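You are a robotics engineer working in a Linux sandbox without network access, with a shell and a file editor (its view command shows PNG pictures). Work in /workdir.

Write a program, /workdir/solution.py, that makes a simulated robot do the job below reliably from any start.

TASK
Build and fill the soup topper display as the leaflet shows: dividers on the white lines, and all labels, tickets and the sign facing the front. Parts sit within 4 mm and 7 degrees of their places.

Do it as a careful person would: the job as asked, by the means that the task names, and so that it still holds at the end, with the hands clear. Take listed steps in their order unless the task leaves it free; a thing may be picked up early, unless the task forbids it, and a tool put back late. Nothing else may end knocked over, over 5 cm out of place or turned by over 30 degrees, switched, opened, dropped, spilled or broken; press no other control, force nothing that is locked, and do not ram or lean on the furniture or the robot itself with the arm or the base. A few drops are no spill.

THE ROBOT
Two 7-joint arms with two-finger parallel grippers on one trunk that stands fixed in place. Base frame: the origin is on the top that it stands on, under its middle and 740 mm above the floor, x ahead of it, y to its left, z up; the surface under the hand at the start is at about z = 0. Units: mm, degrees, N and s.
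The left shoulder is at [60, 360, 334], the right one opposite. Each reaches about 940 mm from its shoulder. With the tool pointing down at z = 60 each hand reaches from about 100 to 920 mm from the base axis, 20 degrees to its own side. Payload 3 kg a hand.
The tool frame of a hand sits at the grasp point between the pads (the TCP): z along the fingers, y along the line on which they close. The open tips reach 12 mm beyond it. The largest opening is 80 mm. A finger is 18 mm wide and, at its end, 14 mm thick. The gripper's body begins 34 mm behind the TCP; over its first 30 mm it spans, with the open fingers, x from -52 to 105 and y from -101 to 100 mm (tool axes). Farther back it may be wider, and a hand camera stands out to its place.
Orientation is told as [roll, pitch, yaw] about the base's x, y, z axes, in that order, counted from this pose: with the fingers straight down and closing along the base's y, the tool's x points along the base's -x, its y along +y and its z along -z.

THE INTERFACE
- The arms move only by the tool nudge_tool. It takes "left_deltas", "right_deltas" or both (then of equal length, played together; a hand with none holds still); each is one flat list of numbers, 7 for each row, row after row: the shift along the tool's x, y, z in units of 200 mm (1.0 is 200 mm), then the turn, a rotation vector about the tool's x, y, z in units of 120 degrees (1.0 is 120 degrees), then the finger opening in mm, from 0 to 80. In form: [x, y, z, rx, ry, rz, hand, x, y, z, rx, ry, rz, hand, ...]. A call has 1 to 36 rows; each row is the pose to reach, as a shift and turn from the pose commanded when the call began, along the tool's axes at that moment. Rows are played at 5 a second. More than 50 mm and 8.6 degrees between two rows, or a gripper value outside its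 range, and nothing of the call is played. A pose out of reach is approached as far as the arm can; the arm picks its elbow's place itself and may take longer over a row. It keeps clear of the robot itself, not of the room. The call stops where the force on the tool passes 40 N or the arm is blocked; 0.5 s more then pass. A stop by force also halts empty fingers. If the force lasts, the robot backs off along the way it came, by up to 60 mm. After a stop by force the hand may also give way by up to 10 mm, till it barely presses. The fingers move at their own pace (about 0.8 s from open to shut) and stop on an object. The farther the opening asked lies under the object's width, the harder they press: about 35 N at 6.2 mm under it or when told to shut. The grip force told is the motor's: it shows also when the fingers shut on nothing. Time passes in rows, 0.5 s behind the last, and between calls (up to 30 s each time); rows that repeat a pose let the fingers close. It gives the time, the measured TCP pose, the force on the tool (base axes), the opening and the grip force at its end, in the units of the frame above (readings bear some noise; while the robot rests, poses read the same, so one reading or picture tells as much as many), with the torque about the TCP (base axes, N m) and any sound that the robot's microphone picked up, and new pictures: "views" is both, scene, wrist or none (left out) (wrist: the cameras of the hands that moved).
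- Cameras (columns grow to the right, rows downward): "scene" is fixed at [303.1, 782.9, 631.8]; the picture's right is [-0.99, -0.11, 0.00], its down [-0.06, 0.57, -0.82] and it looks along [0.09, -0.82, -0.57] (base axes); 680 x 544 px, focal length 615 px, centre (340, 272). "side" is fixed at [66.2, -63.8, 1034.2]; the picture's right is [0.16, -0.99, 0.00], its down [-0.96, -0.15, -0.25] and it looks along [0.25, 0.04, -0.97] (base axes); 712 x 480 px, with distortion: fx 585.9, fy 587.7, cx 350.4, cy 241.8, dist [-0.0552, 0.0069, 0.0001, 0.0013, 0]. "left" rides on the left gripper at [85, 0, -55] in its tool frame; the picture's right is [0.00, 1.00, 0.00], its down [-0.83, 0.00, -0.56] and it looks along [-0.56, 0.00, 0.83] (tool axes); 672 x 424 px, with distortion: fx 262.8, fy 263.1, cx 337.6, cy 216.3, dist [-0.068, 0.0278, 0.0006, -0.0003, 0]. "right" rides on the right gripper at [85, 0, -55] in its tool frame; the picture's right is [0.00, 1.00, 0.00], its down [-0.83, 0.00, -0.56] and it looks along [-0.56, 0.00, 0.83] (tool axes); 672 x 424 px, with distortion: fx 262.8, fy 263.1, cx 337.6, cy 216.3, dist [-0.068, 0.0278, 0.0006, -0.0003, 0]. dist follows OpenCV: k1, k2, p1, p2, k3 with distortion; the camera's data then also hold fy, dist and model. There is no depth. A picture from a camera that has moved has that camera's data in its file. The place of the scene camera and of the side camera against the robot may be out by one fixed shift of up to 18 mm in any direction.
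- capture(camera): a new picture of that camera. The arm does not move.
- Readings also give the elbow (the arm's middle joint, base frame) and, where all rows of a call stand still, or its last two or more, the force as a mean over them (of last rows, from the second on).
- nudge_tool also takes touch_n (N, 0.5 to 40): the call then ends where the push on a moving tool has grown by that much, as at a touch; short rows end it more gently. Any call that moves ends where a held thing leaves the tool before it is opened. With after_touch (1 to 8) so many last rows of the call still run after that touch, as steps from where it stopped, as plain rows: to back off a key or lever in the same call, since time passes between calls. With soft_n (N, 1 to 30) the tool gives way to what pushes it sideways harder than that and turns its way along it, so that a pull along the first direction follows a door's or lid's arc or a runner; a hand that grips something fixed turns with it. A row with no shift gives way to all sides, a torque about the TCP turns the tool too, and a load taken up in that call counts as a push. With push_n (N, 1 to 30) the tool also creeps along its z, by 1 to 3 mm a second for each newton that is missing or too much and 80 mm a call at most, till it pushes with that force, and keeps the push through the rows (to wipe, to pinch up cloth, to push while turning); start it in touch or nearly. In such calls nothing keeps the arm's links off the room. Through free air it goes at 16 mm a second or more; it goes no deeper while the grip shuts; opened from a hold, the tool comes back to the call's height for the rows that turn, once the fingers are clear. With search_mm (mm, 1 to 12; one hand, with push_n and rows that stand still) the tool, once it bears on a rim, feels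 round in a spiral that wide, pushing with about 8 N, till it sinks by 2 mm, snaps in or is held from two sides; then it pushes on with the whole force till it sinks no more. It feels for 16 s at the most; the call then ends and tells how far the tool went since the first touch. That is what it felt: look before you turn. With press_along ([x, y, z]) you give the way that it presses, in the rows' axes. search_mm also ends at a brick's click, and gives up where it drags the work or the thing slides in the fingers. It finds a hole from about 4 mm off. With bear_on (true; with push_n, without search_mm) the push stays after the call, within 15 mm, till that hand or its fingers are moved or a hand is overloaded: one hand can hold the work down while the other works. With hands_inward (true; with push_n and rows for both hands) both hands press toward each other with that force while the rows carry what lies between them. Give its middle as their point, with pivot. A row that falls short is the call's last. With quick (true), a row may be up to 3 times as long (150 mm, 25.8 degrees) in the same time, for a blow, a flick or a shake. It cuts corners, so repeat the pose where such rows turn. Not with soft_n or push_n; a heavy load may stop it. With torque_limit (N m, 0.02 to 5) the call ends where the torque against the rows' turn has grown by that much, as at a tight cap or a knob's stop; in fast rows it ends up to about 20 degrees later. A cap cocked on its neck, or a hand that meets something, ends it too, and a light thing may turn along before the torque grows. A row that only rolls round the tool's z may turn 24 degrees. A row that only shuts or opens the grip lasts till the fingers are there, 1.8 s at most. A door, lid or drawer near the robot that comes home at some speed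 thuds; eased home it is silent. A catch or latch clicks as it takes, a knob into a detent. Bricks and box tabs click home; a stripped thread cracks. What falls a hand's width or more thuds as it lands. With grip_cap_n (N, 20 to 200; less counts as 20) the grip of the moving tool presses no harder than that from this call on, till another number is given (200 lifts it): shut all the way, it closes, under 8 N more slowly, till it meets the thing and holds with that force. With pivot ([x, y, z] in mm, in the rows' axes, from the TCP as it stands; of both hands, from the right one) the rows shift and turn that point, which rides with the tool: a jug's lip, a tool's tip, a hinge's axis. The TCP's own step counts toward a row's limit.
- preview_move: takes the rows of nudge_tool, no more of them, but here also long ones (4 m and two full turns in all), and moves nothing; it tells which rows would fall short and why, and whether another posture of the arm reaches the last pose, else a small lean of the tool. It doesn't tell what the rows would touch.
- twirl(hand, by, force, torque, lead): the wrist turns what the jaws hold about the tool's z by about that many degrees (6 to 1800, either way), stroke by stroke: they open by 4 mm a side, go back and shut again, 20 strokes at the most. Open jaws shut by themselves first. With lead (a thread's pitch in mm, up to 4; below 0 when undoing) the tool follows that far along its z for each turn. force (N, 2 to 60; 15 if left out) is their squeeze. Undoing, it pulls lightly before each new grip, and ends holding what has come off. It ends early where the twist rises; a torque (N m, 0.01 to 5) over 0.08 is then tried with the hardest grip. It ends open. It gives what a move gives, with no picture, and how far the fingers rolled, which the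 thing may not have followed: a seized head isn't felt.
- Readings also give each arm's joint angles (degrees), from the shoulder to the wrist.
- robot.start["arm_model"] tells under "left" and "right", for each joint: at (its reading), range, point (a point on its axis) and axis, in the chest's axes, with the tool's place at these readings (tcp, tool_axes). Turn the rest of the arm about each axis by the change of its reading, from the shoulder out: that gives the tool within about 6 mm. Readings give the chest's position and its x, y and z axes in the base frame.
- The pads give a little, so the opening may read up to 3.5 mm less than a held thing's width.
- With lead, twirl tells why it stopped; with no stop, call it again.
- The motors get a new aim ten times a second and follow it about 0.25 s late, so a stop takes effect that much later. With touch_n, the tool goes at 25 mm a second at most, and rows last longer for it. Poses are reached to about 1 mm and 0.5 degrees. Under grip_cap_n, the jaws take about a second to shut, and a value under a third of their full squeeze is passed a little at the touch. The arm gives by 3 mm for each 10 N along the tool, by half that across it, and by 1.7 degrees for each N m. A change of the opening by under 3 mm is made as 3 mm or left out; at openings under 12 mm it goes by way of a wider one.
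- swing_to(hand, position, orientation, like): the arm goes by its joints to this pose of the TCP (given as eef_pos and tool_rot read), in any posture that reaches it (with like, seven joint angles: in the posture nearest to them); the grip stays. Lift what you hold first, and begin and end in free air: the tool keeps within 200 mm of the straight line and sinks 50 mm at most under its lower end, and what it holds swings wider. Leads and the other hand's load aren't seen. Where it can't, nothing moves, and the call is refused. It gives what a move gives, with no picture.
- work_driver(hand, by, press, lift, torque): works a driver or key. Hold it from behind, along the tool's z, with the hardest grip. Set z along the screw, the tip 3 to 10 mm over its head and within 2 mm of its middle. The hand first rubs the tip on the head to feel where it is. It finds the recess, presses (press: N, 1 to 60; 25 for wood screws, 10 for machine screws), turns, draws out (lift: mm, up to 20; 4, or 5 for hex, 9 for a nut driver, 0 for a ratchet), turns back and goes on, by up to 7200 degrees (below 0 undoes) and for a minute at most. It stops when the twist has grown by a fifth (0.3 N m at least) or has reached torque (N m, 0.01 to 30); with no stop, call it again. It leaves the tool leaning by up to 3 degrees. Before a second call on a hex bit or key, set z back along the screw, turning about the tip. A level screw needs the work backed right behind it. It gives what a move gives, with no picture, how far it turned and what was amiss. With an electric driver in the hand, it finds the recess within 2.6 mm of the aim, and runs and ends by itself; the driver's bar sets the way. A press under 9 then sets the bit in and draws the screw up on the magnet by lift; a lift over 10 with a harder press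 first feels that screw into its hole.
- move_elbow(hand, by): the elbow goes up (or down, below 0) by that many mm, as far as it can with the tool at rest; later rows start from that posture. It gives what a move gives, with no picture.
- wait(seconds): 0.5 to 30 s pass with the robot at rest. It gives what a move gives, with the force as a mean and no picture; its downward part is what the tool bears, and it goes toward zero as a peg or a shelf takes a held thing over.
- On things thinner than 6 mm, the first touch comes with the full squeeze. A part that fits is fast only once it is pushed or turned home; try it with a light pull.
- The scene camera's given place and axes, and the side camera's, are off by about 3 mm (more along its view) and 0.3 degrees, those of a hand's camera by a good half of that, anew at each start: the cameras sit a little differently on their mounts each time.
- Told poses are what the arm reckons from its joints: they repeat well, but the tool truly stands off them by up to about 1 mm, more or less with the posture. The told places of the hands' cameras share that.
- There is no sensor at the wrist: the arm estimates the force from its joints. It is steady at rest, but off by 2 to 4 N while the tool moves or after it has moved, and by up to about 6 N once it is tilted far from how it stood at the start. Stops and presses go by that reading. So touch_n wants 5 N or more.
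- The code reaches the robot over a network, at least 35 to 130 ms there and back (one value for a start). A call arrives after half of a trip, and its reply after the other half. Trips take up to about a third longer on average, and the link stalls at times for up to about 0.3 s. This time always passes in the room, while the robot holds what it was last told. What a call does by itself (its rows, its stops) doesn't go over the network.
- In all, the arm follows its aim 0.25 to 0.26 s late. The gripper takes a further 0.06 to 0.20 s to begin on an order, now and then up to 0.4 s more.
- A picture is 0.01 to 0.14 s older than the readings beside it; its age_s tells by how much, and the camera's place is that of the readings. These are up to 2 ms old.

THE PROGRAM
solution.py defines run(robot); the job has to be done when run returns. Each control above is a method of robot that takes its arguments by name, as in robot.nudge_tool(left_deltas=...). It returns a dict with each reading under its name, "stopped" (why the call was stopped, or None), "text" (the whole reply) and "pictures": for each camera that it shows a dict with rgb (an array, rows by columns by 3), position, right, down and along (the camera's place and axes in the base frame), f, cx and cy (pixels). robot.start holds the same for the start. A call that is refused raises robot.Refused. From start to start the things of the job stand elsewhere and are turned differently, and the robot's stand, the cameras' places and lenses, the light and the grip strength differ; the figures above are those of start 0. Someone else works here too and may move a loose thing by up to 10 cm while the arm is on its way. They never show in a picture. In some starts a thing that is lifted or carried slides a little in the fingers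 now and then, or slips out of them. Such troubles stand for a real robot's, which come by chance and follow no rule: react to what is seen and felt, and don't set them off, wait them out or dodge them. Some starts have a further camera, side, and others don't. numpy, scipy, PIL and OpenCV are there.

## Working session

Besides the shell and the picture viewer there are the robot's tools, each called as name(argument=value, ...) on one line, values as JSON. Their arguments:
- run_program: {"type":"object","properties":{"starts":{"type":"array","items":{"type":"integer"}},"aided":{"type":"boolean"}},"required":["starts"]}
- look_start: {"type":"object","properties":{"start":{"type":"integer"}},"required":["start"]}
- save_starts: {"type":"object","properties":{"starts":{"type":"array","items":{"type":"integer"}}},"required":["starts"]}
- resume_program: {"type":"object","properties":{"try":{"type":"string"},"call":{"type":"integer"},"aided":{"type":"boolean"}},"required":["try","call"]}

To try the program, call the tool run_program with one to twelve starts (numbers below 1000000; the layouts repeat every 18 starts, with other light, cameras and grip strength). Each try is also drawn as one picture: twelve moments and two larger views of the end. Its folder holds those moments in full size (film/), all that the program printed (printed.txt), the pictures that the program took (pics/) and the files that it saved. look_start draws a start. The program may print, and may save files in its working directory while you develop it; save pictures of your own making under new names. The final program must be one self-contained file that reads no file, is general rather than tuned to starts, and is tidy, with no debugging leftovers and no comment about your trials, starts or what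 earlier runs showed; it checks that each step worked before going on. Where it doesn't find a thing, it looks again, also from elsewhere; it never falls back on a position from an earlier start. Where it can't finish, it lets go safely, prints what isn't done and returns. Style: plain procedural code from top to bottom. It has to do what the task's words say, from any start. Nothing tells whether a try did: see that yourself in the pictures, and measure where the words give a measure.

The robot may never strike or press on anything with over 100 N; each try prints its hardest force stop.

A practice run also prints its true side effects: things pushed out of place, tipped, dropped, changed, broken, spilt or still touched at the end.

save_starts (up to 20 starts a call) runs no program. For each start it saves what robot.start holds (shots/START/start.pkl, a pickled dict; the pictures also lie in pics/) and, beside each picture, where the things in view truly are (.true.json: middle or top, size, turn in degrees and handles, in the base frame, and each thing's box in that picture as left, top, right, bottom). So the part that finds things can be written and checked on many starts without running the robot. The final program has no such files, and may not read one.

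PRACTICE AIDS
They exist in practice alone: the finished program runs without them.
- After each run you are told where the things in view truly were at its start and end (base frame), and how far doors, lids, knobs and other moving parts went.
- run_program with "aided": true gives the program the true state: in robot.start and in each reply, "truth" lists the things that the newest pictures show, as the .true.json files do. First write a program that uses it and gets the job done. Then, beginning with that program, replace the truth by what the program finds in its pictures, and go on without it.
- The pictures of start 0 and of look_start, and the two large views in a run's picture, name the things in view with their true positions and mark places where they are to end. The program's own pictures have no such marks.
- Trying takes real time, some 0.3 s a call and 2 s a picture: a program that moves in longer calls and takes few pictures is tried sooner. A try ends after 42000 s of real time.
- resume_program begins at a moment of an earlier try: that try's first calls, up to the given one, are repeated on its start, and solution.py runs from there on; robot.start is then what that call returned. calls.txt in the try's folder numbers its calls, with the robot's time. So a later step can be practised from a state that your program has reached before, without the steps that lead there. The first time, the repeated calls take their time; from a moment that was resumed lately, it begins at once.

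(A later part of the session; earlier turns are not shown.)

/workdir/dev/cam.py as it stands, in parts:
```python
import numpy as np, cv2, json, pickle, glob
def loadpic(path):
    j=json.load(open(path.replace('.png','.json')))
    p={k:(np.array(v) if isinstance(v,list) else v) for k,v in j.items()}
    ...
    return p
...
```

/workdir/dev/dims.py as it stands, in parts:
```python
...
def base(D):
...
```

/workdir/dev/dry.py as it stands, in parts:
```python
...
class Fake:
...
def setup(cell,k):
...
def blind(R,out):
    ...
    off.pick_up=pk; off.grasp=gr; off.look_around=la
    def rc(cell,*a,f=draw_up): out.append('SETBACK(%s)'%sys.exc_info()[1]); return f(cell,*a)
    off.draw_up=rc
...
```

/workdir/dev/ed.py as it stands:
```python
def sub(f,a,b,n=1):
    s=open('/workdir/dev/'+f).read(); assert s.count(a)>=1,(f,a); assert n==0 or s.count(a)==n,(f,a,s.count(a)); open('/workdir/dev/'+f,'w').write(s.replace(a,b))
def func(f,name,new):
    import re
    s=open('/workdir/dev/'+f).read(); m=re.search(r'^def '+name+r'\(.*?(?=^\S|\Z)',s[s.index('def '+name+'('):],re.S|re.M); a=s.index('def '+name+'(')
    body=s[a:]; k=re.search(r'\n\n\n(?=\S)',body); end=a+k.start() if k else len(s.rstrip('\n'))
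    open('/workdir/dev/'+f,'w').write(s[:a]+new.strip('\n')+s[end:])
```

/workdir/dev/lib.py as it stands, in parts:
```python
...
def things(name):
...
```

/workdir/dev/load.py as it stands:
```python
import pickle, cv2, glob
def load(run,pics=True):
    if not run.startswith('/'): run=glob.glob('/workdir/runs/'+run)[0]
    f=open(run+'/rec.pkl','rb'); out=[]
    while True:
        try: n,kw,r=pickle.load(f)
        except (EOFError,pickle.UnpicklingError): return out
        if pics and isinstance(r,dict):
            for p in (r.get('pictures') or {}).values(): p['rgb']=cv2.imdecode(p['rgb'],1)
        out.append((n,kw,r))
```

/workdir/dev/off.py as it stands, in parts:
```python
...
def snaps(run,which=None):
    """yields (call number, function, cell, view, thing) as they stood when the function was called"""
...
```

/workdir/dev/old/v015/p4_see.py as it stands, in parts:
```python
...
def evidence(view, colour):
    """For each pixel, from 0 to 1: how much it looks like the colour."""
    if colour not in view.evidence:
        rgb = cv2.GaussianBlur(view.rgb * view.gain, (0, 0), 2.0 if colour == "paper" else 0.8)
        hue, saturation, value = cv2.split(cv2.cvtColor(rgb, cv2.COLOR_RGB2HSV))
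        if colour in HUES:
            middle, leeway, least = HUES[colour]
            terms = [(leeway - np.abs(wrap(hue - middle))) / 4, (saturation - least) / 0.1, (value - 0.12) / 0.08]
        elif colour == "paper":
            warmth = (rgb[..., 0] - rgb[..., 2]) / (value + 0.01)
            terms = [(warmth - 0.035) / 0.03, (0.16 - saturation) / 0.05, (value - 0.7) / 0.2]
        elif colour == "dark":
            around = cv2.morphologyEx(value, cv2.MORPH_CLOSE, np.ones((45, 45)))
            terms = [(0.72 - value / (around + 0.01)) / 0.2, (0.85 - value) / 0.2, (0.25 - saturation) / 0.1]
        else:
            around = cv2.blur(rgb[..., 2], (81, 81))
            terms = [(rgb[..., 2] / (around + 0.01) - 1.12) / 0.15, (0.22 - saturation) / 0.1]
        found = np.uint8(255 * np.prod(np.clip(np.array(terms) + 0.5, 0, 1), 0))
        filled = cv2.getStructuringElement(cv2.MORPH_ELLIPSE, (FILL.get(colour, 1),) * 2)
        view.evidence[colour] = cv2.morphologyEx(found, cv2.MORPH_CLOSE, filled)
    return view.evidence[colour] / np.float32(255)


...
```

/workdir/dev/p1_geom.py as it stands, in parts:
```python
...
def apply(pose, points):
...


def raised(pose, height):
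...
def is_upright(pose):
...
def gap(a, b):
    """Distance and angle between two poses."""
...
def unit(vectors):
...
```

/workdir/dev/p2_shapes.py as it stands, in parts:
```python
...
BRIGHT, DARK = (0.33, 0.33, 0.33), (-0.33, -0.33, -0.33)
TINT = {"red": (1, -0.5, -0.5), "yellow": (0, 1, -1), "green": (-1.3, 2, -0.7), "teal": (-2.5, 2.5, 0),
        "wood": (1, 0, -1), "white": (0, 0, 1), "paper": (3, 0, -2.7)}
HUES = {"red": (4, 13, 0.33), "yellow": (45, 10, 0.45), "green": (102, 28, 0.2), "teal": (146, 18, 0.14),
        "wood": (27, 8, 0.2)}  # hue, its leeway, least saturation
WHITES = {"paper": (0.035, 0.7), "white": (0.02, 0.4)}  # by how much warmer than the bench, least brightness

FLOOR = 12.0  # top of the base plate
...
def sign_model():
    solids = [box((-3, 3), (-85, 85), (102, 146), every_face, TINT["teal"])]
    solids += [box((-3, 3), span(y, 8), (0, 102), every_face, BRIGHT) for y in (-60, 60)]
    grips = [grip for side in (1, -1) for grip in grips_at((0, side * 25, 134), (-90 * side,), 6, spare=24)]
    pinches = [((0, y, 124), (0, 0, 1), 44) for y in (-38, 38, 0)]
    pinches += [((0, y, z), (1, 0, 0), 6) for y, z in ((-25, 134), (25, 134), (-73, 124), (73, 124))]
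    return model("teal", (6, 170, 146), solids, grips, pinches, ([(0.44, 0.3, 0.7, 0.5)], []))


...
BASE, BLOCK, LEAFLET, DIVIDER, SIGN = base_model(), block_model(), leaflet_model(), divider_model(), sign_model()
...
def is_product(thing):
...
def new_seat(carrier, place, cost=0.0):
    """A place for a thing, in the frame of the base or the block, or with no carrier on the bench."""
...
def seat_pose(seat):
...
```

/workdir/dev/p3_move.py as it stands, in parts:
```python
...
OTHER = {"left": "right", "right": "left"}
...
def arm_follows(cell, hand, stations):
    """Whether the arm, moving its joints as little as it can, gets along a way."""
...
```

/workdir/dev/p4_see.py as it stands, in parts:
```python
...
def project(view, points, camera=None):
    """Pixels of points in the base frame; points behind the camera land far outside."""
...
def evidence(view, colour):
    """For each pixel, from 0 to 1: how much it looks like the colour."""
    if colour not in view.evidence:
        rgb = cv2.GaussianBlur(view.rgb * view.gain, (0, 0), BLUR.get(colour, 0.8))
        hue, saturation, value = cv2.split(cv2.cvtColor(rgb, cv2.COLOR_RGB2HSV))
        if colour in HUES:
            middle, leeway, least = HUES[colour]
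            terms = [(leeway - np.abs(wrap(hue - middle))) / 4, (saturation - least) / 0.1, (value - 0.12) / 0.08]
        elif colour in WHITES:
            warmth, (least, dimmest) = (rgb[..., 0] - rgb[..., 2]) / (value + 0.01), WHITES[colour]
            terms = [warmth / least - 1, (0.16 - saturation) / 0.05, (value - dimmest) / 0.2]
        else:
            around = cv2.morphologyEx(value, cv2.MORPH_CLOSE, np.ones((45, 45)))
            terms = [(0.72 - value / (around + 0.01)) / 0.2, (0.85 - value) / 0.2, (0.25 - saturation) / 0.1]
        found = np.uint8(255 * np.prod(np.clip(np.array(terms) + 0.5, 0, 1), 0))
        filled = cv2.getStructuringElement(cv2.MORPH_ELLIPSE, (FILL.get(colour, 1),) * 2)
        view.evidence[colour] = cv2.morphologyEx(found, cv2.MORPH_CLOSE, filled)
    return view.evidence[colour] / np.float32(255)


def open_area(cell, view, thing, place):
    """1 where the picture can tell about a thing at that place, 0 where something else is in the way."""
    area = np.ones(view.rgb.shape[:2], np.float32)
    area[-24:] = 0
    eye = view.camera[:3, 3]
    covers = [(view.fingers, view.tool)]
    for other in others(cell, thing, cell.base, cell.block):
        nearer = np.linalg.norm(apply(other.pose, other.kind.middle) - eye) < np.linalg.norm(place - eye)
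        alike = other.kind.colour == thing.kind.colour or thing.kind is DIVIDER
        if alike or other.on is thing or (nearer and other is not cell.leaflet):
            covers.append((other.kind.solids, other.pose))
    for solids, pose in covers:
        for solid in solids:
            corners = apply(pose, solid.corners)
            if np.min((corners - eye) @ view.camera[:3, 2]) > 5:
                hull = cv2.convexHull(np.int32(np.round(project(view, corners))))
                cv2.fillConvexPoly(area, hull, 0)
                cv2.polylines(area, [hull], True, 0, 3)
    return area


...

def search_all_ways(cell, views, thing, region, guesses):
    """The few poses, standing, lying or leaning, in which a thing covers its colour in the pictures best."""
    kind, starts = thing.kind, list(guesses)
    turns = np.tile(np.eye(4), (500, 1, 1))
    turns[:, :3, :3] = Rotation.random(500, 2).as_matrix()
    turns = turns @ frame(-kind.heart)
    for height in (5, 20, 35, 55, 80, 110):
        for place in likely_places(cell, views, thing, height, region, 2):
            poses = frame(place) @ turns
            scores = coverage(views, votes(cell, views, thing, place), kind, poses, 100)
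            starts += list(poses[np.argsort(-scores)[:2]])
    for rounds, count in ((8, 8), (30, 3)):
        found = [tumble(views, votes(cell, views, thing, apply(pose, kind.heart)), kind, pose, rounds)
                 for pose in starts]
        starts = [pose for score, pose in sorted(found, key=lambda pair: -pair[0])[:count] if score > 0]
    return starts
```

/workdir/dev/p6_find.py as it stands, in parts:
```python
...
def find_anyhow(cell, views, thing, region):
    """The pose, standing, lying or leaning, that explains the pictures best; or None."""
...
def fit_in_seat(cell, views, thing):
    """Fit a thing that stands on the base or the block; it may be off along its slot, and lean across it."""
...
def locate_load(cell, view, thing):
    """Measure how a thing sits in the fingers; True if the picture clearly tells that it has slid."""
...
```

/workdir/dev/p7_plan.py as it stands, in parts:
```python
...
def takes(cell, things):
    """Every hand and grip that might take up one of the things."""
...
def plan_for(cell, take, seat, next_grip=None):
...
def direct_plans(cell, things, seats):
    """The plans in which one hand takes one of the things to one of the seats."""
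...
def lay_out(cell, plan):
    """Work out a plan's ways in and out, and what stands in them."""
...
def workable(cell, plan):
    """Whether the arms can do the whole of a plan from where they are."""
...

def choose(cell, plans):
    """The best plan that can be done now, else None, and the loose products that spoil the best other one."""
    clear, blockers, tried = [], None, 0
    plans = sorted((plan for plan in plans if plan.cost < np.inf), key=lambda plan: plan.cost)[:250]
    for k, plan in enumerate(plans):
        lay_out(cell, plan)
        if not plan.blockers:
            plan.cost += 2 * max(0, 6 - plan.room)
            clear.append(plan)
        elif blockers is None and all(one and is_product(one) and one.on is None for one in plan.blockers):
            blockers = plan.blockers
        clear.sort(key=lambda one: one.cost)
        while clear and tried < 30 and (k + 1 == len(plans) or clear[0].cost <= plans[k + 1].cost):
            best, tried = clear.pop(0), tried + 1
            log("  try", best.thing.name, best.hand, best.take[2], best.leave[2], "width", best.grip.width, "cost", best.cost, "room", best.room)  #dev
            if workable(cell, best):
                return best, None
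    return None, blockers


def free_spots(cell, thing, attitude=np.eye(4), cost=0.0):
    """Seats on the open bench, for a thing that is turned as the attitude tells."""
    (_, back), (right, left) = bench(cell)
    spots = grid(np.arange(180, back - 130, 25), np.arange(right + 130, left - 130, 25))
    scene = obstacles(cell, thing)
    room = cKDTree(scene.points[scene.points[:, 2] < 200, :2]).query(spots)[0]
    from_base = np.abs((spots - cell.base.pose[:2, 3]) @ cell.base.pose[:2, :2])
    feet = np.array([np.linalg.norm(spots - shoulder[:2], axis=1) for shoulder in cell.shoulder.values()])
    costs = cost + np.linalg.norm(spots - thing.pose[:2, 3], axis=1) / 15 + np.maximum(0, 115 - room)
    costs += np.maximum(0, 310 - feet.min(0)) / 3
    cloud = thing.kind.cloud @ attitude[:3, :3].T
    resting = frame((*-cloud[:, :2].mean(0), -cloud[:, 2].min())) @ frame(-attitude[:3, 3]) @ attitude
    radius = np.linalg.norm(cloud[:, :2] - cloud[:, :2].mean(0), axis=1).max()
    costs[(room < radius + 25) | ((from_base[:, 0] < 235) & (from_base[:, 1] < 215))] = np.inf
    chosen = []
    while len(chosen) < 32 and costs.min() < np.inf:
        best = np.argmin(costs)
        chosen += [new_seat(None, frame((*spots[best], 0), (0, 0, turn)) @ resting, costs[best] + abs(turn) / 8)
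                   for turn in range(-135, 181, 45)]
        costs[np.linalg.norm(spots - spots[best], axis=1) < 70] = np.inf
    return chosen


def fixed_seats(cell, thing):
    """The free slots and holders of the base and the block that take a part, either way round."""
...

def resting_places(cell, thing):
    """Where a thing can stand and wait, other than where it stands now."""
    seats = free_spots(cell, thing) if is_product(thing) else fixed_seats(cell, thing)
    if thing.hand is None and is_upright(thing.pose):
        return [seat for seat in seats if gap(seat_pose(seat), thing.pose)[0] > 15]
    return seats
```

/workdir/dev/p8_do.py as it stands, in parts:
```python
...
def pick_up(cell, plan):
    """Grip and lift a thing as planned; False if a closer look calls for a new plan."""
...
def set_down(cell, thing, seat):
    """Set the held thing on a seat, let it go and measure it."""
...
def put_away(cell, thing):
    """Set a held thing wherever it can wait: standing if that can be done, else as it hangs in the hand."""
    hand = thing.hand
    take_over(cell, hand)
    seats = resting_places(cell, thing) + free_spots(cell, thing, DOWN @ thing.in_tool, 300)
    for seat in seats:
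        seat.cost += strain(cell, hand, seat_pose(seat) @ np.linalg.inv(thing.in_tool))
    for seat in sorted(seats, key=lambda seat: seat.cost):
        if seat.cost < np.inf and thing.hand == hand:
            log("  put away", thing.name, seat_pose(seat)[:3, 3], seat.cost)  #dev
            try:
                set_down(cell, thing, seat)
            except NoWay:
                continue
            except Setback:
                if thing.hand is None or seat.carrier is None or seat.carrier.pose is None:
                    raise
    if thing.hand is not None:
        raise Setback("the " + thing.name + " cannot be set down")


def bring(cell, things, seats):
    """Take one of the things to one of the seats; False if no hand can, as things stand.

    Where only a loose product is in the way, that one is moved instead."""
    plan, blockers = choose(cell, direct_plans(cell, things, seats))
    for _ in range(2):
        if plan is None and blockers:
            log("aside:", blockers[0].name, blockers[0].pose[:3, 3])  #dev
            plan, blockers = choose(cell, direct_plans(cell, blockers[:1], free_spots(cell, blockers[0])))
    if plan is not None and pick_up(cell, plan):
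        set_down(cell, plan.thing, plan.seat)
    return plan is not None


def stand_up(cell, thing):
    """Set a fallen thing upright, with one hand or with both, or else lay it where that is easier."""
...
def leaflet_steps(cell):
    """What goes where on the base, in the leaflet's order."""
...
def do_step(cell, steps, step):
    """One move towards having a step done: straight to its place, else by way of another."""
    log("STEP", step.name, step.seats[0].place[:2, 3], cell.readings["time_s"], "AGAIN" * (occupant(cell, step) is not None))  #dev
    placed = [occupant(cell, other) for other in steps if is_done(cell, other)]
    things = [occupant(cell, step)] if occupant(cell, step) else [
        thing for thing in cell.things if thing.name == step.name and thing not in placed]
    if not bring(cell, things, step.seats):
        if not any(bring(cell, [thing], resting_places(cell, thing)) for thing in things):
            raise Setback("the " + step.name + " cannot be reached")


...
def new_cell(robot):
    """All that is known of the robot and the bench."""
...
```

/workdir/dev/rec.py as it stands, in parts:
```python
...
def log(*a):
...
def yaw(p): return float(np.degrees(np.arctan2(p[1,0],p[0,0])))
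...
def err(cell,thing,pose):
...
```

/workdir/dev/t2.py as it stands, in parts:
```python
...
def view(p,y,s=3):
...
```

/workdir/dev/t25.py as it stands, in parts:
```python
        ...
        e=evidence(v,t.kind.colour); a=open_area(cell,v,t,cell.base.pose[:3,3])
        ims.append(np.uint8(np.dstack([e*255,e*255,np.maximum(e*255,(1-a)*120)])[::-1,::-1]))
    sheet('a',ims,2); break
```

View /workdir/view/a.png

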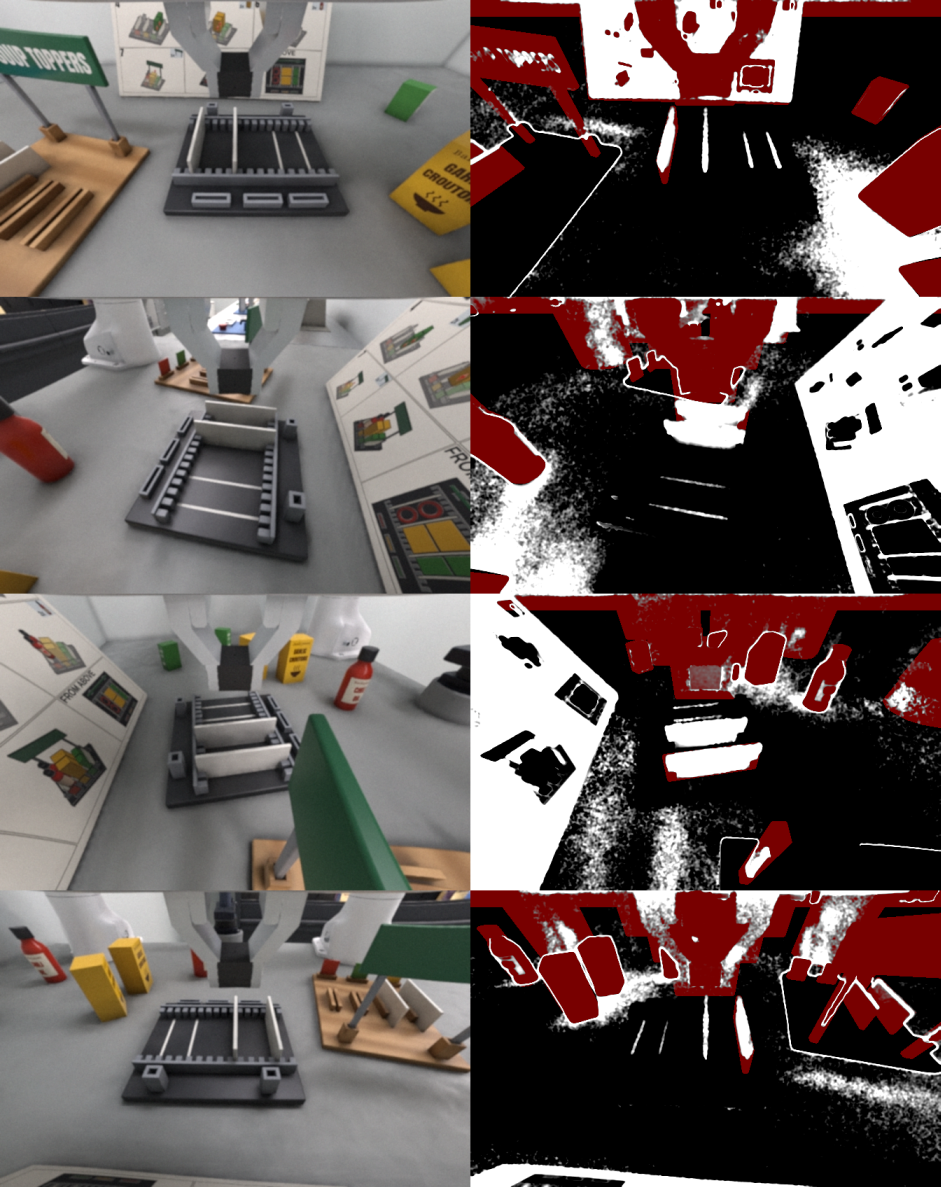

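```bash
cd /workdir/dev && python3 - <<'E'
from ed import *
sub('p4_see.py','''            corners = apply(pose, solid.corners)
            if np.min((corners - eye) @ view.camera[:3, 2]) > 5:
                hull = cv2.convexHull(np.int32(np.round(project(view, corners))))
''','''            points = apply(pose, np.r_[solid.corners, solid.edges[:, :3]])
            points = points[(points - eye) @ view.camera[:3, 2] > 5]
            if len(points):
                hull = cv2.convexHull(np.int32(np.round(project(view, points))))
''')
sub('p4_see.py','''        elif colour in WHITES:
            warmth, (least, dimmest) = (rgb[..., 0] - rgb[..., 2]) / (value + 0.01), WHITES[colour]
            terms = [warmth / least - 1, (0.16 - saturation) / 0.05, (value - dimmest) / 0.2]
        else:
''','''        elif colour == "paper":
            terms = [(warmth - 0.035) / 0.03, (0.16 - saturation) / 0.05, (value - 0.7) / 0.2]
        elif colour == "white":  # warmer than the grey around it, which takes on the glow of things near by
            grey = np.float32(saturation < 0.16)
            glow = cv2.blur(grey * np.maximum(warmth, 0), (121, 121)) / (cv2.blur(grey, (121, 121)) + 0.15)
            terms = [(warmth - glow - 0.018) / 0.02, (0.16 - saturation) / 0.05, (value - 0.4) / 0.2]
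        else:
''')
sub('p4_see.py','''        if colour in HUES:
            middle''','''        warmth = (rgb[..., 0] - rgb[..., 2]) / (value + 0.01)
        if colour in HUES:
            middle''')
sub('p2_shapes.py','''WHITES = {"paper": (0.035, 0.7), "white": (0.02, 0.4)}  # by how much warmer than the bench, least brightness\n''','')
sub('p4_see.py','''        starts = [pose for score, pose in sorted(found, key=lambda pair: -pair[0])[:count] if score > 0]
    return starts''','''        starts = []
        for score, pose in sorted(found, key=lambda pair: -pair[0]):
            if score > 0 and len(starts) < count and not any(same_place(kind, pose, other) for other in starts):
                starts.append(pose)
    return starts''')
sub('p4_see.py','''    for rounds, count in ((8, 8), (30, 3)):''','''    for rounds, count in ((8, 10), (30, 5)):''')
sub('p4_see.py','''def search_all_ways(''','''def same_place(kind, first, second):
    """Whether a thing's coloured part takes up about the same room in two poses."""
    first, second = [apply(pose, kind.solids[0].corners) for pose in (first, second)]
    return cKDTree(first).query(second)[0].max() < 8


def search_all_ways(''')
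sub('t25.py','e*255,e*255,np.maximum(e*255,(1-a)*120)','e*255*a,e*255*a,np.maximum(e*255*a,(1-a)*120)')
E
export OMP_NUM_THREADS=1; rm -f ../view/a.png; python3 t25.py 015_start8 67 >/dev/null; cp ../view/a.png ../view/b.png; python3 t25.py 015_start12 447; python3 -c "
import cv2,numpy as np; a=np.hstack([cv2.imread('/workdir/view/b.png')[:,672:],cv2.imread('/workdir/view/a.png')]); cv2.imwrite('/workdir/view/a.png',cv2.resize(a,None,fx=.55,fy=.55,interpolation=cv2.INTER_AREA))"
```

```text
[('header sign', [497.0, 235.0, 83.0], -88.0, 4)]
```

View /workdir/view/a.png

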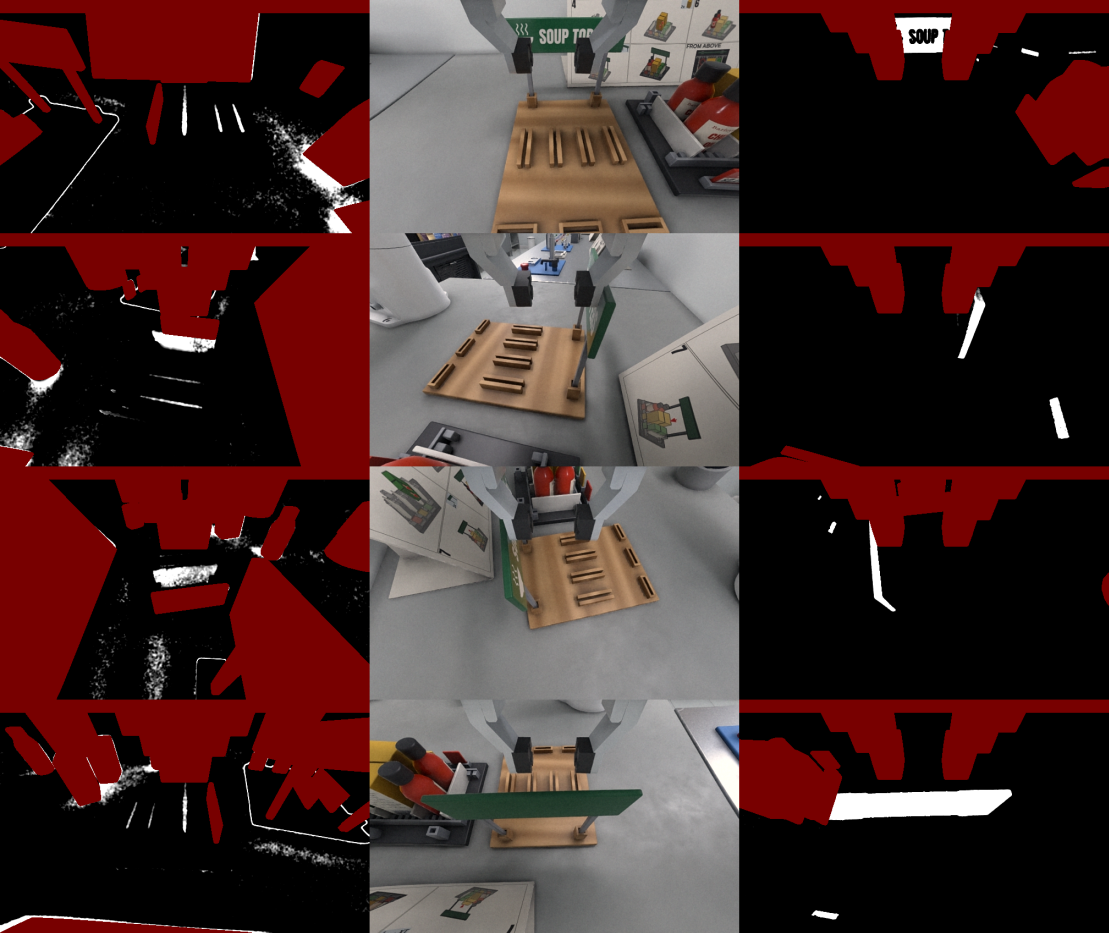

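```bash
cd /workdir/dev && cat > t28.py <<'E'
import off; from off import *
for tint in ((.33,.33,.33),(-1,0,.33),(-1.5,0,.9),(-.33,-.33,-.33)):
    e=SIGN.edges; e[e[:,2]<101.9,14:17]=tint; out=[]
    e[(np.abs(np.abs(e[:,1])-60)<4.1)&(np.abs(e[:,2]-102)<.1)&(np.abs(e[:,14]+2.5)>.01),14:17]=tint
    for run in ('015_start0','015_start12'):
        for n,f,cell,v,t in snaps(run):
            if t.name!='sign': continue
            if f=='locate' and t.on is not None:
                p,s=fit_in_seat(cell,cell.views,t); out.append('%d seat %.2f %s'%(n,s,err(cell,t,p)[4:]))
            if f=='locate_load':
                L=[]; off.log=lambda *a:L.append(a); locate_load(cell,v,t); out.append('%d held %s %s'%(n,L[0][2],L[0][-2][4:]))
            if f=='find_anyhow' and n==447:
                L=[]; off.log=lambda *a:L.append(a); p=find_anyhow(cell,cell.views,t,*cell.args[0]); out.append('any %s %s'%(max((l[4] for l in L),key=lambda s:float(s.split()[-1])),p is not None and err(cell,t,p)))
    print(tint); print('\n'.join('   '+o for o in out[:9]))
E
OMP_NUM_THREADS=1 python3 t28.py
```

```text
(0.33, 0.33, 0.33)
   452 seat 0.76 [1.5, 2.3, 0.1] -0.3 tilt 1.2/2
   460 held 0.65 0.75 [-0.3, 2.4, 0.2] 0.2 tilt 0.1/0
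   462 held 0.61 0.81 [-0.0, 2.5, 0.3] -0.3 tilt 0.1/0
   468 seat 0.79 [-0.2, 1.3, -0.4] -0.1 tilt 0.9/1
   475 seat 0.68 [0.2, 0.2, -0.6] 0.2 tilt 1.7/1
   390 seat 0.73 [2.2, 1.3, 0.0] -0.3 tilt 1.6/3
   any support 0.29 match 0.45 2939 print 0.004 room 0 score 0.73 False
(-1, 0, 0.33)
   452 seat 0.71 [0.3, 2.1, -0.1] -0.3 tilt 1.9/2
   460 held 0.62 0.76 [-0.3, 2.4, 0.2] 0.2 tilt 0.1/0
   462 held 0.62 0.84 [-0.0, 2.5, 0.3] -0.3 tilt 0.1/0
   468 seat 0.88 [0.1, 1.6, -0.5] -0.1 tilt 0.7/1
   475 seat 0.84 [1.0, -0.8, -0.9] -0.2 tilt 1.4/1
   390 seat 0.65 [0.8, 1.2, -0.1] -0.3 tilt 2.5/3
   any support 0.25 match 0.46 3116 print 0.010 room -2 score 0.68 False
(-1.5, 0, 0.9)
   452 seat 0.75 [0.1, 1.8, -0.0] -0.3 tilt 1.9/2
   460 held 0.62 0.74 [-0.3, 2.4, 0.2] 0.2 tilt 0.1/0
   462 held 0.62 0.82 [-0.0, 2.5, 0.3] -0.3 tilt 0.1/0
   468 seat 0.90 [0.4, 2.2, -0.7] -0.0 tilt 0.5/1
   475 seat 0.84 [1.0, -0.8, -0.9] -0.2 tilt 1.4/1
   390 seat 0.69 [0.6, 1.2, -0.0] -0.3 tilt 2.6/3
   any support 0.23 match 0.47 3010 print 0.009 room -2 score 0.68 False
(-0.33, -0.33, -0.33)
   452 seat 0.69 [0.3, 2.2, -0.0] -0.3 tilt 1.9/2
   460 held 0.64 0.76 [-0.3, 2.4, 0.2] 0.2 tilt 0.1/0
   462 held 0.64 0.84 [-0.0, 2.5, 0.3] -0.3 tilt 0.1/0
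   468 seat 0.87 [0.0, 1.5, -0.5] -0.1 tilt 0.8/1
   475 seat 0.85 [1.0, -0.8, -0.9] -0.2 tilt 1.4/1
   390 seat 0.62 [0.8, 1.3, -0.1] -0.2 tilt 2.4/3
   any support 0.22 match 0.72 23277 print 0.060 room -4 score 0.67 False
```

```bash
cd /workdir/dev && python3 - <<'E'
from ed import *
sub('p2_shapes.py','(0, 102), every_face, BRIGHT)','(0, 102), every_face, TINT["grey"])')
sub('p2_shapes.py','"paper": (3, 0, -2.7)}','"paper": (3, 0, -2.7), "grey": (-1.5, 0, 0.9)}')
func('p7_plan.py','choose','''
def choose(cell, plans):
    """The best plan that can be done now; else None and the best one that only loose products spoil."""
    clear, blocked, tried = [], None, 0
    plans = sorted((plan for plan in plans if plan.cost < np.inf), key=lambda plan: plan.cost)[:250]
    for k, plan in enumerate(plans):
        lay_out(cell, plan)
        if not plan.blockers:
            plan.cost += 2 * max(0, 6 - plan.room)
            clear.append(plan)
        elif blocked is None and all(one and is_product(one) and one.on is None for one in plan.blockers):
            blocked = plan if arm_follows(cell, plan.hand, plan.take + plan.leave[::-1]) else None
        clear.sort(key=lambda one: one.cost)
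        while clear and tried < 30 and (k + 1 == len(plans) or clear[0].cost <= plans[k + 1].cost):
            best, tried = clear.pop(0), tried + 1
            log("  try", best.thing.name, best.hand, best.take[2], best.leave[2], "width", best.grip.width, "cost", best.cost, "room", best.room)  #dev
            if workable(cell, best):
                return best, None
    return None, blocked
''')
sub('p7_plan.py','''def free_spots(cell, thing, attitude=np.eye(4), cost=0.0):
    """Seats on the open bench, for a thing that is turned as the attitude tells."""''','''def free_spots(cell, thing, attitude=np.eye(4), cost=0.0, avoid=()):
    """New seats on the open bench, away from the stations to avoid, for a thing turned as the attitude tells."""''')
sub('p7_plan.py','''    costs = cost + np.linalg.norm(spots - thing.pose[:2, 3], axis=1) / 15 + np.maximum(0, 115 - room)
    costs += np.maximum(0, 310 - feet.min(0)) / 3
''','''    distances = np.linalg.norm(spots - thing.pose[:2, 3], axis=1)
    costs = cost + distances / 15 + np.maximum(0, 115 - room) + np.maximum(0, 310 - feet.min(0)) / 3
    costs[distances < 60 * (thing.hand is None)] = np.inf
    for station in avoid:
        costs[np.linalg.norm(spots - station[:2], axis=1) < 170] = np.inf
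''')
func('p7_plan.py','resting_places','''
def resting_places(cell, thing):
    """Where a thing can stand and wait, other than where it stands now."""
    if is_product(thing):
        return free_spots(cell, thing)
    stands = thing.hand is None and is_upright(thing.pose)
    return [seat for seat in fixed_seats(cell, thing) if not stands or gap(seat_pose(seat), thing.pose)[0] > 15]
''')
func('p8_do.py','bring','''
def bring(cell, things, seats):
    """Take one of the things to one of the seats; False if no hand can, as things stand.

    Where only a loose product is in the way, that one is moved instead."""
    plan, blocked = choose(cell, direct_plans(cell, things, seats))
    avoid = []
    while plan is None and blocked is not None and len(avoid) < 6:
        product, avoid = blocked.blockers[0], avoid + [blocked.take[2], blocked.leave[2]]
        log("aside:", product.name, product.pose[:3, 3])  #dev
        plan, blocked = choose(cell, direct_plans(cell, [product], free_spots(cell, product, avoid=avoid)))
    if plan is not None and pick_up(cell, plan):
        set_down(cell, plan.thing, plan.seat)
    return plan is not None
''')
sub('dry.py','''    def rc(cell,*a,f=draw_up): out.append('SETBACK(%s)'%sys.exc_info()[1]); return f(cell,*a)''','''    def rc(cell,*a,f=draw_up): sys.exc_info()[1] and out.append('SETBACK(%s)'%sys.exc_info()[1]); return f(cell,*a)''')
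E
export OMP_NUM_THREADS=1; (python3 dry.py 17 14 11 13 15 2 0 3 6 > /tmp/d1 2>&1 &  python3 dry.py 4 5 1 9 7 8 10 12 16 > /tmp/d2 2>&1; wait); cat /tmp/d1 /tmp/d2 | cut -c1-420
```

```text
17 Rdiv/10 Rdiv/0 Rdiv/0 Rdiv/0 Ryel/20e Rgre/0e Lchi>aside/0 Lgre/0 Rred/0 Rher/0 Rher/0 Rcro/0 Rcro/10 Rchi/0 Lchi/0 Lsig/0 26s
Not done: yellow ticket, green ticket, red ticket, herb carton, herb carton, crouton carton, crouton carton, chili bottle, chili bottle, sign (the yellow ticket cannot be reached)
14 Rdiv/10 Rdiv/0 Rdiv/0 Rdiv/0 Rher>aside/0 SETBACK(the yellow ticket cannot be reached) SETBACK(the yellow ticket cannot be reached) SETBACK(the yellow ticket cannot be reached) SETBACK(the yellow ticket cannot be reached) SETBACK(the yellow ticket cannot be reached) SETBACK(the yellow ticket cannot be reached) SETBACK(the yellow ticket cannot be reached) SETBACK(the yellow ticket cannot be reached) SETBACK(the yel
11 Rdiv/0 Rdiv/0 Rdiv/0 Rcro>aside/10 Rdiv/0 Ryel/0e Rgre/10 Rred/0 Rher/0 Lher/0 Lcro/0 Rcro/0 Rchi/0 Rchi/0 Rsig/0 22s
13 Rdiv/0 Rdiv/0 Rdiv/0 Rdiv/0 Ryel/0e Rgre/10 Rred/0 Lher/0 Lher/0 Lcro/0 Rcro/0 Rchi/0 Lchi/0 Lsig/0 11s
15 Rdiv/20 Rdiv/0 Rdiv/0 Rdiv/0 Ryel/0 Lcro>aside/0 SETBACK(there is no clear way for the left hand) Rgre/-10 Rred/0 Rher/0 Lher/20 Lcro/0 Lcro/0 Lchi/0 Lchi/0 Lsig/10 30s
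2 Rdiv/0 Rdiv/0 Rcro>aside/0 Rdiv/0 Rdiv/0 Ryel/0 Rgre/0 Rred/0 Rher/0 Lher/0 Lcro/0 Lcro/0 Rchi/0 Rchi/20 Lsig/0 23s
0 Rdiv/0 Rdiv/0 Rdiv/0 Rdiv/0 Ryel/0 Rgre/0 Rred/0 Rher/0 Rher/0 Lcro/0 Lcro/0 Lchi/0 Rchi/0 Rsig/0 12s
3 Rdiv/10 Rdiv/0 Rdiv/0 Rdiv/0 Ryel/0e Rcro>aside/0 Rgre/-10 Rred/0 Rher/0 Rcro>aside/0 Rher/10 Rcro/0 Rcro/0 Rchi/0 Rchi/0 Rsig/0 20s
6 Rdiv/0 Rdiv/0 Rdiv/0 Rdiv/10 Ryel/0 Rgre/0 Rred/0 Rher/0 Rchi>aside/0 Rher/30 Rcro/0 Lcro/0 Rchi/0 Rchi/10 Rsig/0 21s
   (no truth for crouton carton )
4 Rdiv/10 Rdiv/0 Rdiv/0 Rdiv/0 Ryel/0e Rgre/0 Rred/-10e Rher/0 Rher/0 Rcro/0 Lcro/0 Lchi/0 Lchi/0 Lsig/0 22s
   (out of reach right [ 320 -485  108] (0, [5, -21, -42, 174, -34, 26, 37]) )
5 Rdiv/0 Rdiv/0 Rdiv/0 Rdiv/0 Ryel/0 Rgre/20 Rred/0 Rher/0 Rher/20 Rcro/0 Lcro/0 Lchi/0 Rchi/0 Rsig/0 11s
1 Rdiv/0 Rdiv/0 Rdiv/0 Rdiv/0 Ryel/0 Rgre/10 Rred/0 Rher/0 Rcro>aside/0 Rher/10 Rcro/0 Rcro/0 Rchi/0 Rchi/0 Rsig/0 21s
9 Rdiv/0 Rdiv/0 Rdiv/0 Ldiv/10 Ryel/0 Rgre/0 Rred/0 Rher/0 Rher/0 Rcro/0 Rcro/0 Rchi/0 Lchi/0 Lsig/0 11s
7 Rdiv/0 Rdiv/0 Rdiv/0 Rdiv/0 Ryel/0 Rcro>aside/0 Rgre/10 Rred/0 Rher/0 Lher/0 Lcro/0 Lcro/0 Lchi/0 Rchi/0 Rsig/0 15s
8 Rdiv/20 Rdiv/0 Rdiv/0 Rdiv/0 Ryel/0 Rgre/10 Rred/0 Rher/0 Rher/0 Rcro/0 Lcro/0 Lchi/0 Lchi/-20 Lsig/0 27s
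10 Rdiv/0 Rdiv/0 Rdiv/0 Rdiv/0 Ryel/-10 Rgre/10 Rred/0 Rher/0 Rher/20 Rcro/0 Rcro/20 Lchi/0 Rchi/0 Rsig/0 13s
12 Rdiv/20 Rdiv/0 Rdiv/0 Rdiv/0 Ryel/0 Rgre/0 Rred/0 Rher/0 Rher/0 Rcro/0 Lcro/0 Rchi/0 Rchi/0 Rsig/0 19s
16 Rdiv/0 Rdiv/0 Rdiv/0 Rdiv/0 Ryel/0 Rgre/0 Rred/0 Rher/10 Rher/30 Rcro/0 Rcro/0 Rchi/0 Lchi/0 Lsig/0 12s
```

```bash
cd /workdir/dev && cat > t29.py <<'E'
from dry import *
import dry
k=14; R=Fake(k); cell=new_cell(R); setup(cell,k); blind(R,[]); off.VERB=False
cell.things=[t for t in cell.things if t.name!='divider']
print('base',cell.base.pose[:2,3],'block',np.round(cell.block.pose[:2,3]),yaw(cell.block.pose),[(t.name[:4],np.int32(t.pose[:2,3]).tolist()) for t in cell.things[4:] if t.name!='arm foot'])
t=[t for t in cell.things if t.name=='yellow ticket'][0]
for name,seats in (('direct',leaflet_steps(cell)[4].seats),('rest',resting_places(cell,t))):
  P=sorted((p for p in direct_plans(cell,[t],seats) if p.cost<np.inf),key=lambda p:p.cost); print(name,len(P))
  for p in P[:14 if name=='direct' else 0]:
    lay_out(cell,p); print(p.hand,np.int32(p.take[2]) if hasattr(p,'take') else None,p.grip.width,round(p.cost),round(p.room,1),[b and b.name for b in p.blockers])
off.VERB=True
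print(choose(cell,direct_plans(cell,[t],leaflet_steps(cell)[4].seats))[0] is not None)
for tk in takes(cell,[t]):
    if tk.hand=='left':
        p=plan_for(cell,tk,new_seat(None,raised(t.pose,100))); lay_out(cell,p); print('left take',np.int32(p.take[2]) if hasattr(p,'take') else None,p.grip.width,round(tk.cost),round(p.room,1),[b and b.name for b in p.blockers])
E
OMP_NUM_THREADS=1 python3 t29.py 2>&1 | cut -c1-200 | head -70
```

```text
base [368.  58.] block [277. 305.] -19.0 [('herb', [279, -108]), ('herb', [317, -211]), ('crou', [417, -246]), ('crou', [405, -369]), ('chil', [359, -138]), ('chil', [218, -217]), ('sign', [369, 272])
direct 31
right [204 396  45   0   0  71] 3 35 -9.5 ['arm foot']
right [204 396  45   0  -9  70] 3 51 -20.3 ['arm foot']
right [204 396  45   0   0 251] 3 60 -9.5 ['arm foot']
right [204 396  45   0  10 251] 3 63 -20.3 ['arm foot']
right [204 396  45   0 -19  70] 3 67 -27.0 ['arm foot', 'red ticket']
right [204 396  45   0  20 251] 3 67 -27.0 ['arm foot']
right [204 396  45   0   0 -19] 32 74 1.0 []
right [204 396  45   0  30 251] 3 78 -28.1 ['arm foot']
right [204 396  45   0   0 160] 32 80 7.8 []
right [204 396  45   0  10 -19] 32 84 3.7 []
right [204 396  45   0 -30  70] 3 89 -28.1 ['herb carton', 'arm foot', 'red ticket']
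right [204 396  45   0  10 161] 32 97 -19.0 ['arm foot']
right [204 396  45   0  20 -19] 32 97 7.7 []
right [204 396  45   0  -9 -19] 32 106 -19.0 ['arm foot']
rest 193
  try yellow ticket right [204.8, 396.2, 45.0, 0.0, 0.0, 161.0] [289.0, 52.0, 47.0, 0.0, 0.0, 180.0] width 32 cost 80.5 room 7.8
   arm cannot follow right [269.9, 412.5, 150.0] [163, 20, -164, 31, 164, 39, -148] -327.2
  try yellow ticket right [204.8, 396.2, 45.0, 0.0, 0.0, -19.0] [289.0, 52.0, 47.0, 0.0, 0.0, 0.0] width 32 cost 83.7 room 1.0
   arm cannot follow right [269.9, 412.5, 150.0] [164, 25, -164, 31, 164, 43, -3] -320.9
  try yellow ticket right [204.8, 396.2, 45.0, 0.0, 10.0, -19.0] [289.0, 52.0, 47.0, 0.0, 10.0, 0.0] width 32 cost 88.4 room 3.7
   arm cannot follow right [242.3, 400.8, 129.6] [143, 75, 108, 23, -128, 90, 42] -246.1
  try yellow ticket right [204.8, 396.2, 45.0, 0.0, 20.0, -19.0] [289.0, 52.0, 47.0, 0.0, 20.0, 0.0] width 32 cost 96.8 room 7.7
   arm cannot follow right [276.0, 403.2, 149.2] [55, 57, 23, 63, 0, 62, 89] -132.9
  try yellow ticket right [204.8, 396.2, 45.0, 0.0, -10.0, 161.0] [289.0, 52.0, 47.0, 0.0, -10.0, 180.0] width 32 cost 107.0 room 7.7
   arm cannot follow right [242.3, 400.8, 129.6] [72, 75, 7, 25, 3, 80, -87] -46.3
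  try yellow ticket right [204.8, 396.2, 45.0, 0.0, 30.0, -19.0] [289.0, 52.0, 47.0, 0.0, 30.0, 0.0] width 32 cost 111.6 room 7.7
   arm cannot follow right [278.7, 399.3, 148.2] [54, 62, 24, 55, 8, 66, 82] -107.2
  try yellow ticket right [204.8, 396.2, 45.0, 0.0, 40.0, -19.0] [289.0, 52.0, 47.0, 0.0, 40.0, 0.0] width 32 cost 127.4 room 7.6
   arm cannot follow right [281.0, 396.0, 146.8] [51, 63, 26, 56, 17, 68, 77] -117.0
  try yellow ticket right [204.8, 396.2, 45.0, 0.0, -20.0, 161.0] [289.0, 52.0, 47.0, 0.0, -20.0, 180.0] width 32 cost 134.2 room 7.7
   arm cannot follow right [276.0, 403.2, 170.0] [51, 63, 36, 54, -12, 69, -86] -109.1
  try yellow ticket left [204.8, 396.2, 45.0, 0.0, 40.0, -19.0] [289.0, 52.0, 47.0, 0.0, 40.0, 0.0] width 32 cost 146.7 room 7.6
   unwound [-29, -28, -17, 131, -8, 76, -3] [-47, -26, -2, 131, -1, 75, -9] [-47, -26, -2, 131, -1, 75, -9] room 30.0
   arm cannot follow left [204.8, 396.2, 69.0] [163, 6, -164, 172, -16, 43, -4] 345.0
  try yellow ticket right [204.8, 396.2, 45.0, 0.0, -30.0, 161.0] [289.0, 52.0, 47.0, 0.0, -30.0, 180.0] width 32 cost 172.9 room 0.7
   arm cannot follow right [278.7, 399.3, 190.0] [55, 59, 23, 53, 10, 71, -96] -102.9
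False
left take [204 396  45   0  60  71] 3 76 10.3 []
left take [204 396  45   0  49  71] 3 86 9.6 []
left take [204 396  45   0  59 -18] 32 97 -56.6 ['sign']
left take [204 396  45   0  49 -18] 32 102 -18.0 ['sign']
left take [204 396  45   0  40 -18] 32 118 7.8 []
left take [ 204  396   45    0  -40 -199] 32 159 -11.5 ['block']
```

```bash
cd /workdir/dev && python3 - <<'E'
from ed import *
func('p5_room.py','pushed_out','''
def pushed_out(cell, hand, station):
    """The station moved away from the mast and the arms' feet, within reach, to where the hand can turn freely."""
    station, own, other = np.array(station, float), cell.shoulder[hand][:2], cell.shoulder[OTHER[hand]][:2]
    for centre, least, most in [(np.zeros(2), 200, None), (other, 250, None), (own, 330, 730)] * 3:
        away = station[:2] - centre
        station[:2] = centre + unit(away) * np.clip(np.linalg.norm(away), least, most)
    return station
''')
E
export OMP_NUM_THREADS=1; (python3 dry.py 14 > /tmp/d1 2>&1 &  python3 dry.py 15 v > /tmp/d2 2>&1; wait); cut -c1-320 /tmp/d1; grep -B12 -A6 "^SETBACK" /tmp/d2 | cut -c1-170
```

```text
Not done: green ticket, red ticket, herb carton, herb carton, crouton carton, crouton carton, chili bottle, chili bottle, sign 
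14 Rdiv/10 Rdiv/0 Rdiv/0 Rdiv/0 Ryel/0e Rgre>aside/0e Rgre>aside/0e Rgre>aside/0e Rgre>aside/0e Rgre>aside/0e Rgre>aside/0e Rgre>aside/0e Rgre>aside/0e Rgre>aside/0e Rgre>aside/0e Rgre>aside/0e Rgre>aside/0e Rgre>aside/0e Rgre>aside/0e 83s
    off aim [0.0, 0.0, 0.0, 0.0, 0.0, 0.0]
  lowered: short -1.5 lateral [0.0, 0.0] [0.0, 0.0, 0.0] 3
   arm cannot follow right [212.0, -65.7, 175.1] [163, 20, -100, 172, -105, -21, 119] -384.4
   arm cannot follow right [202.0, 14.9, 182.1] [11, -21, 64, 152, 14, 40, 102] -276.3
STEP green ticket [-79.0, -54.0] 0.0 
   arm cannot follow right [189.0, -96.0, 77.0] [-164, -27, 164, 169, -164, 14, 119] -424.9
aside: crouton carton [79.0, -106.0, 0.0]
  try crouton carton left [79.0, -106.0, 84.0, 0.0, 0.0, -46.0] [380.0, 363.0, 84.0, 0.0, 0.0, 0.0] width 52 cost 52.2 room 13.5
   unwound [-25, -28, -21, 130, -10, 76, -1] [-50, -26, 0, 131, 0, 75, -10] [-50, -26, 0, 131, 0, 75, -10] room 30.0
  gripped 52 0.0 [0.0, 0.0, 0.0]
   unwound [58, 12, 27, 143, -13, 25, 51] [87, 11, 0, 143, 0, 24, 41] [87, 11, 0, 143, 0, 24, 41] room 13.5
   arm cannot follow left [380.0, 363.0, 108.0] [50, -12, -61, 169, -34, 20, 22] 429.7
SETBACK there is no clear way for the left hand
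  put away crouton carton [380.0, 363.0, 0.0] 37.2
   arm cannot follow left [380.0, 363.0, 108.0] [51, -13, -61, 169, -34, 20, 22] 430.6
  put away crouton carton [380.0, 363.0, 0.0] 42.8
   arm cannot follow left [380.0, 363.0, 108.0] [46, -13, -59, 169, -38, 20, -19] 438.0
  put away crouton carton [380.0, 363.0, 0.0] 42.8
    off aim [-0.0, -0.0, 0.0, 0.0, 0.0, 0.0]
```

```bash
cd /workdir/dev && python3 - <<'E'
from ed import *
sub('p7_plan.py','np.maximum(0, 310 - feet.min(0)) / 3','np.maximum(0, 350 - feet.min(0)) / 3')
sub('p7_plan.py','''def choose(cell, plans):''','''def best_first(plans):
    return sorted((plan for plan in plans if plan.cost < np.inf), key=lambda plan: plan.cost)


def can_be_cleared(cell, plan):
    """Whether a plan that is laid out would do, once the loose products are out of its way."""
    return (all(one and is_product(one) and one.on is None for one in plan.blockers)
            and arm_follows(cell, plan.hand, plan.take[::-1] + plan.leave[::-1]))


def choose(cell, plans):''')
sub('p7_plan.py','''    clear, blocked, tried = [], None, 0
    plans = sorted((plan for plan in plans if plan.cost < np.inf), key=lambda plan: plan.cost)[:250]
''','''    plans, clear, blocked, tried = best_first(plans)[:250], [], None, 0
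''')
sub('p7_plan.py','''        elif blocked is None and all(one and is_product(one) and one.on is None for one in plan.blockers):
            blocked = plan if arm_follows(cell, plan.hand, plan.take + plan.leave[::-1]) else None
''','''        elif blocked is None and can_be_cleared(cell, plan):
            blocked = plan
''')
open('p7_plan.py','a').write('''

def stepping_stones(cell, thing, seats):
    """The resting places from which a thing could go on to one of the seats."""
    found, pose = [], thing.pose
    for seat in resting_places(cell, thing):
        thing.pose = seat_pose(seat)
        for plan in best_first(direct_plans(cell, [thing], seats))[:12]:
            lay_out(cell, plan)
            if can_be_cleared(cell, plan):
                found.append(new_seat(seat.carrier, seat.place, seat.cost + plan.cost))
                break
    thing.pose = pose
    return found
''')
sub('p8_do.py','bring(cell, [thing], resting_places(cell, thing)) for thing in things','bring(cell, [thing], stepping_stones(cell, thing, step.seats)) for thing in things')
E
export OMP_NUM_THREADS=1; (python3 dry.py 14 17 11 > /tmp/d1 2>&1 &  python3 dry.py 15 2 5 > /tmp/d2 2>&1; wait); cut -c1-320 /tmp/d1 /tmp/d2
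```

```text
14 Rdiv/10 Rdiv/0 Rdiv/0 Rdiv/0 Ryel/0e Rgre/-10e Rgre/0 Rred/-10e Rred/0 Rher/0 Rchi>aside/0 Rher/10 Rcro/0 Rcro/0 Rchi/0 Lchi/0 Lsig/0 40s
17 Rdiv/10 Rdiv/0 Rdiv/0 Rdiv/0 Ryel/20e Rher>aside/0 Rcro>aside/0 Rgre/0e Lchi>aside/0 Lgre/0 Rred/0 Rher/0 Rher/0 Rcro/0 Rcro/10 Rchi/0 Lchi/0 Lsig/0 33s
11 Rdiv/0 Rdiv/0 Rdiv/0 Rcro>aside/10 Rdiv/0 Ryel/0e Rgre/10 Rred/0 Rher/0 Lher/0 Lcro/0 Rcro/0 Rchi/0 Rchi/0 Rsig/0 22s
15 Rdiv/20 Rdiv/0 Rdiv/0 Rdiv/0 Ryel/0 Lcro>aside/0 SETBACK(there is no clear way for the left hand) Rgre/-10 Rred/0 Rher/0 Lher/0 Lcro/0 Lcro/0 Lchi/0 Lchi/0 Lsig/10 30s
2 Rdiv/0 Rdiv/0 Rcro>aside/0 Rdiv/0 Rdiv/0 Ryel/0 Rgre/0 Rred/0 Rher/0 Lher/0 Lcro/0 Lcro/0 Rchi/0 Rchi/20 Lsig/0 25s
   (out of reach right [ 320 -485  108] (0, [5, -21, -42, 174, -34, 26, 37]) )
5 Rdiv/0 Rdiv/0 Rdiv/0 Rdiv/0 Ryel/0 Rgre/20 Rred/0 Rher/0 Rher/20 Rcro/0 Lcro/0 Lchi/0 Rchi/0 Rsig/0 11s
```

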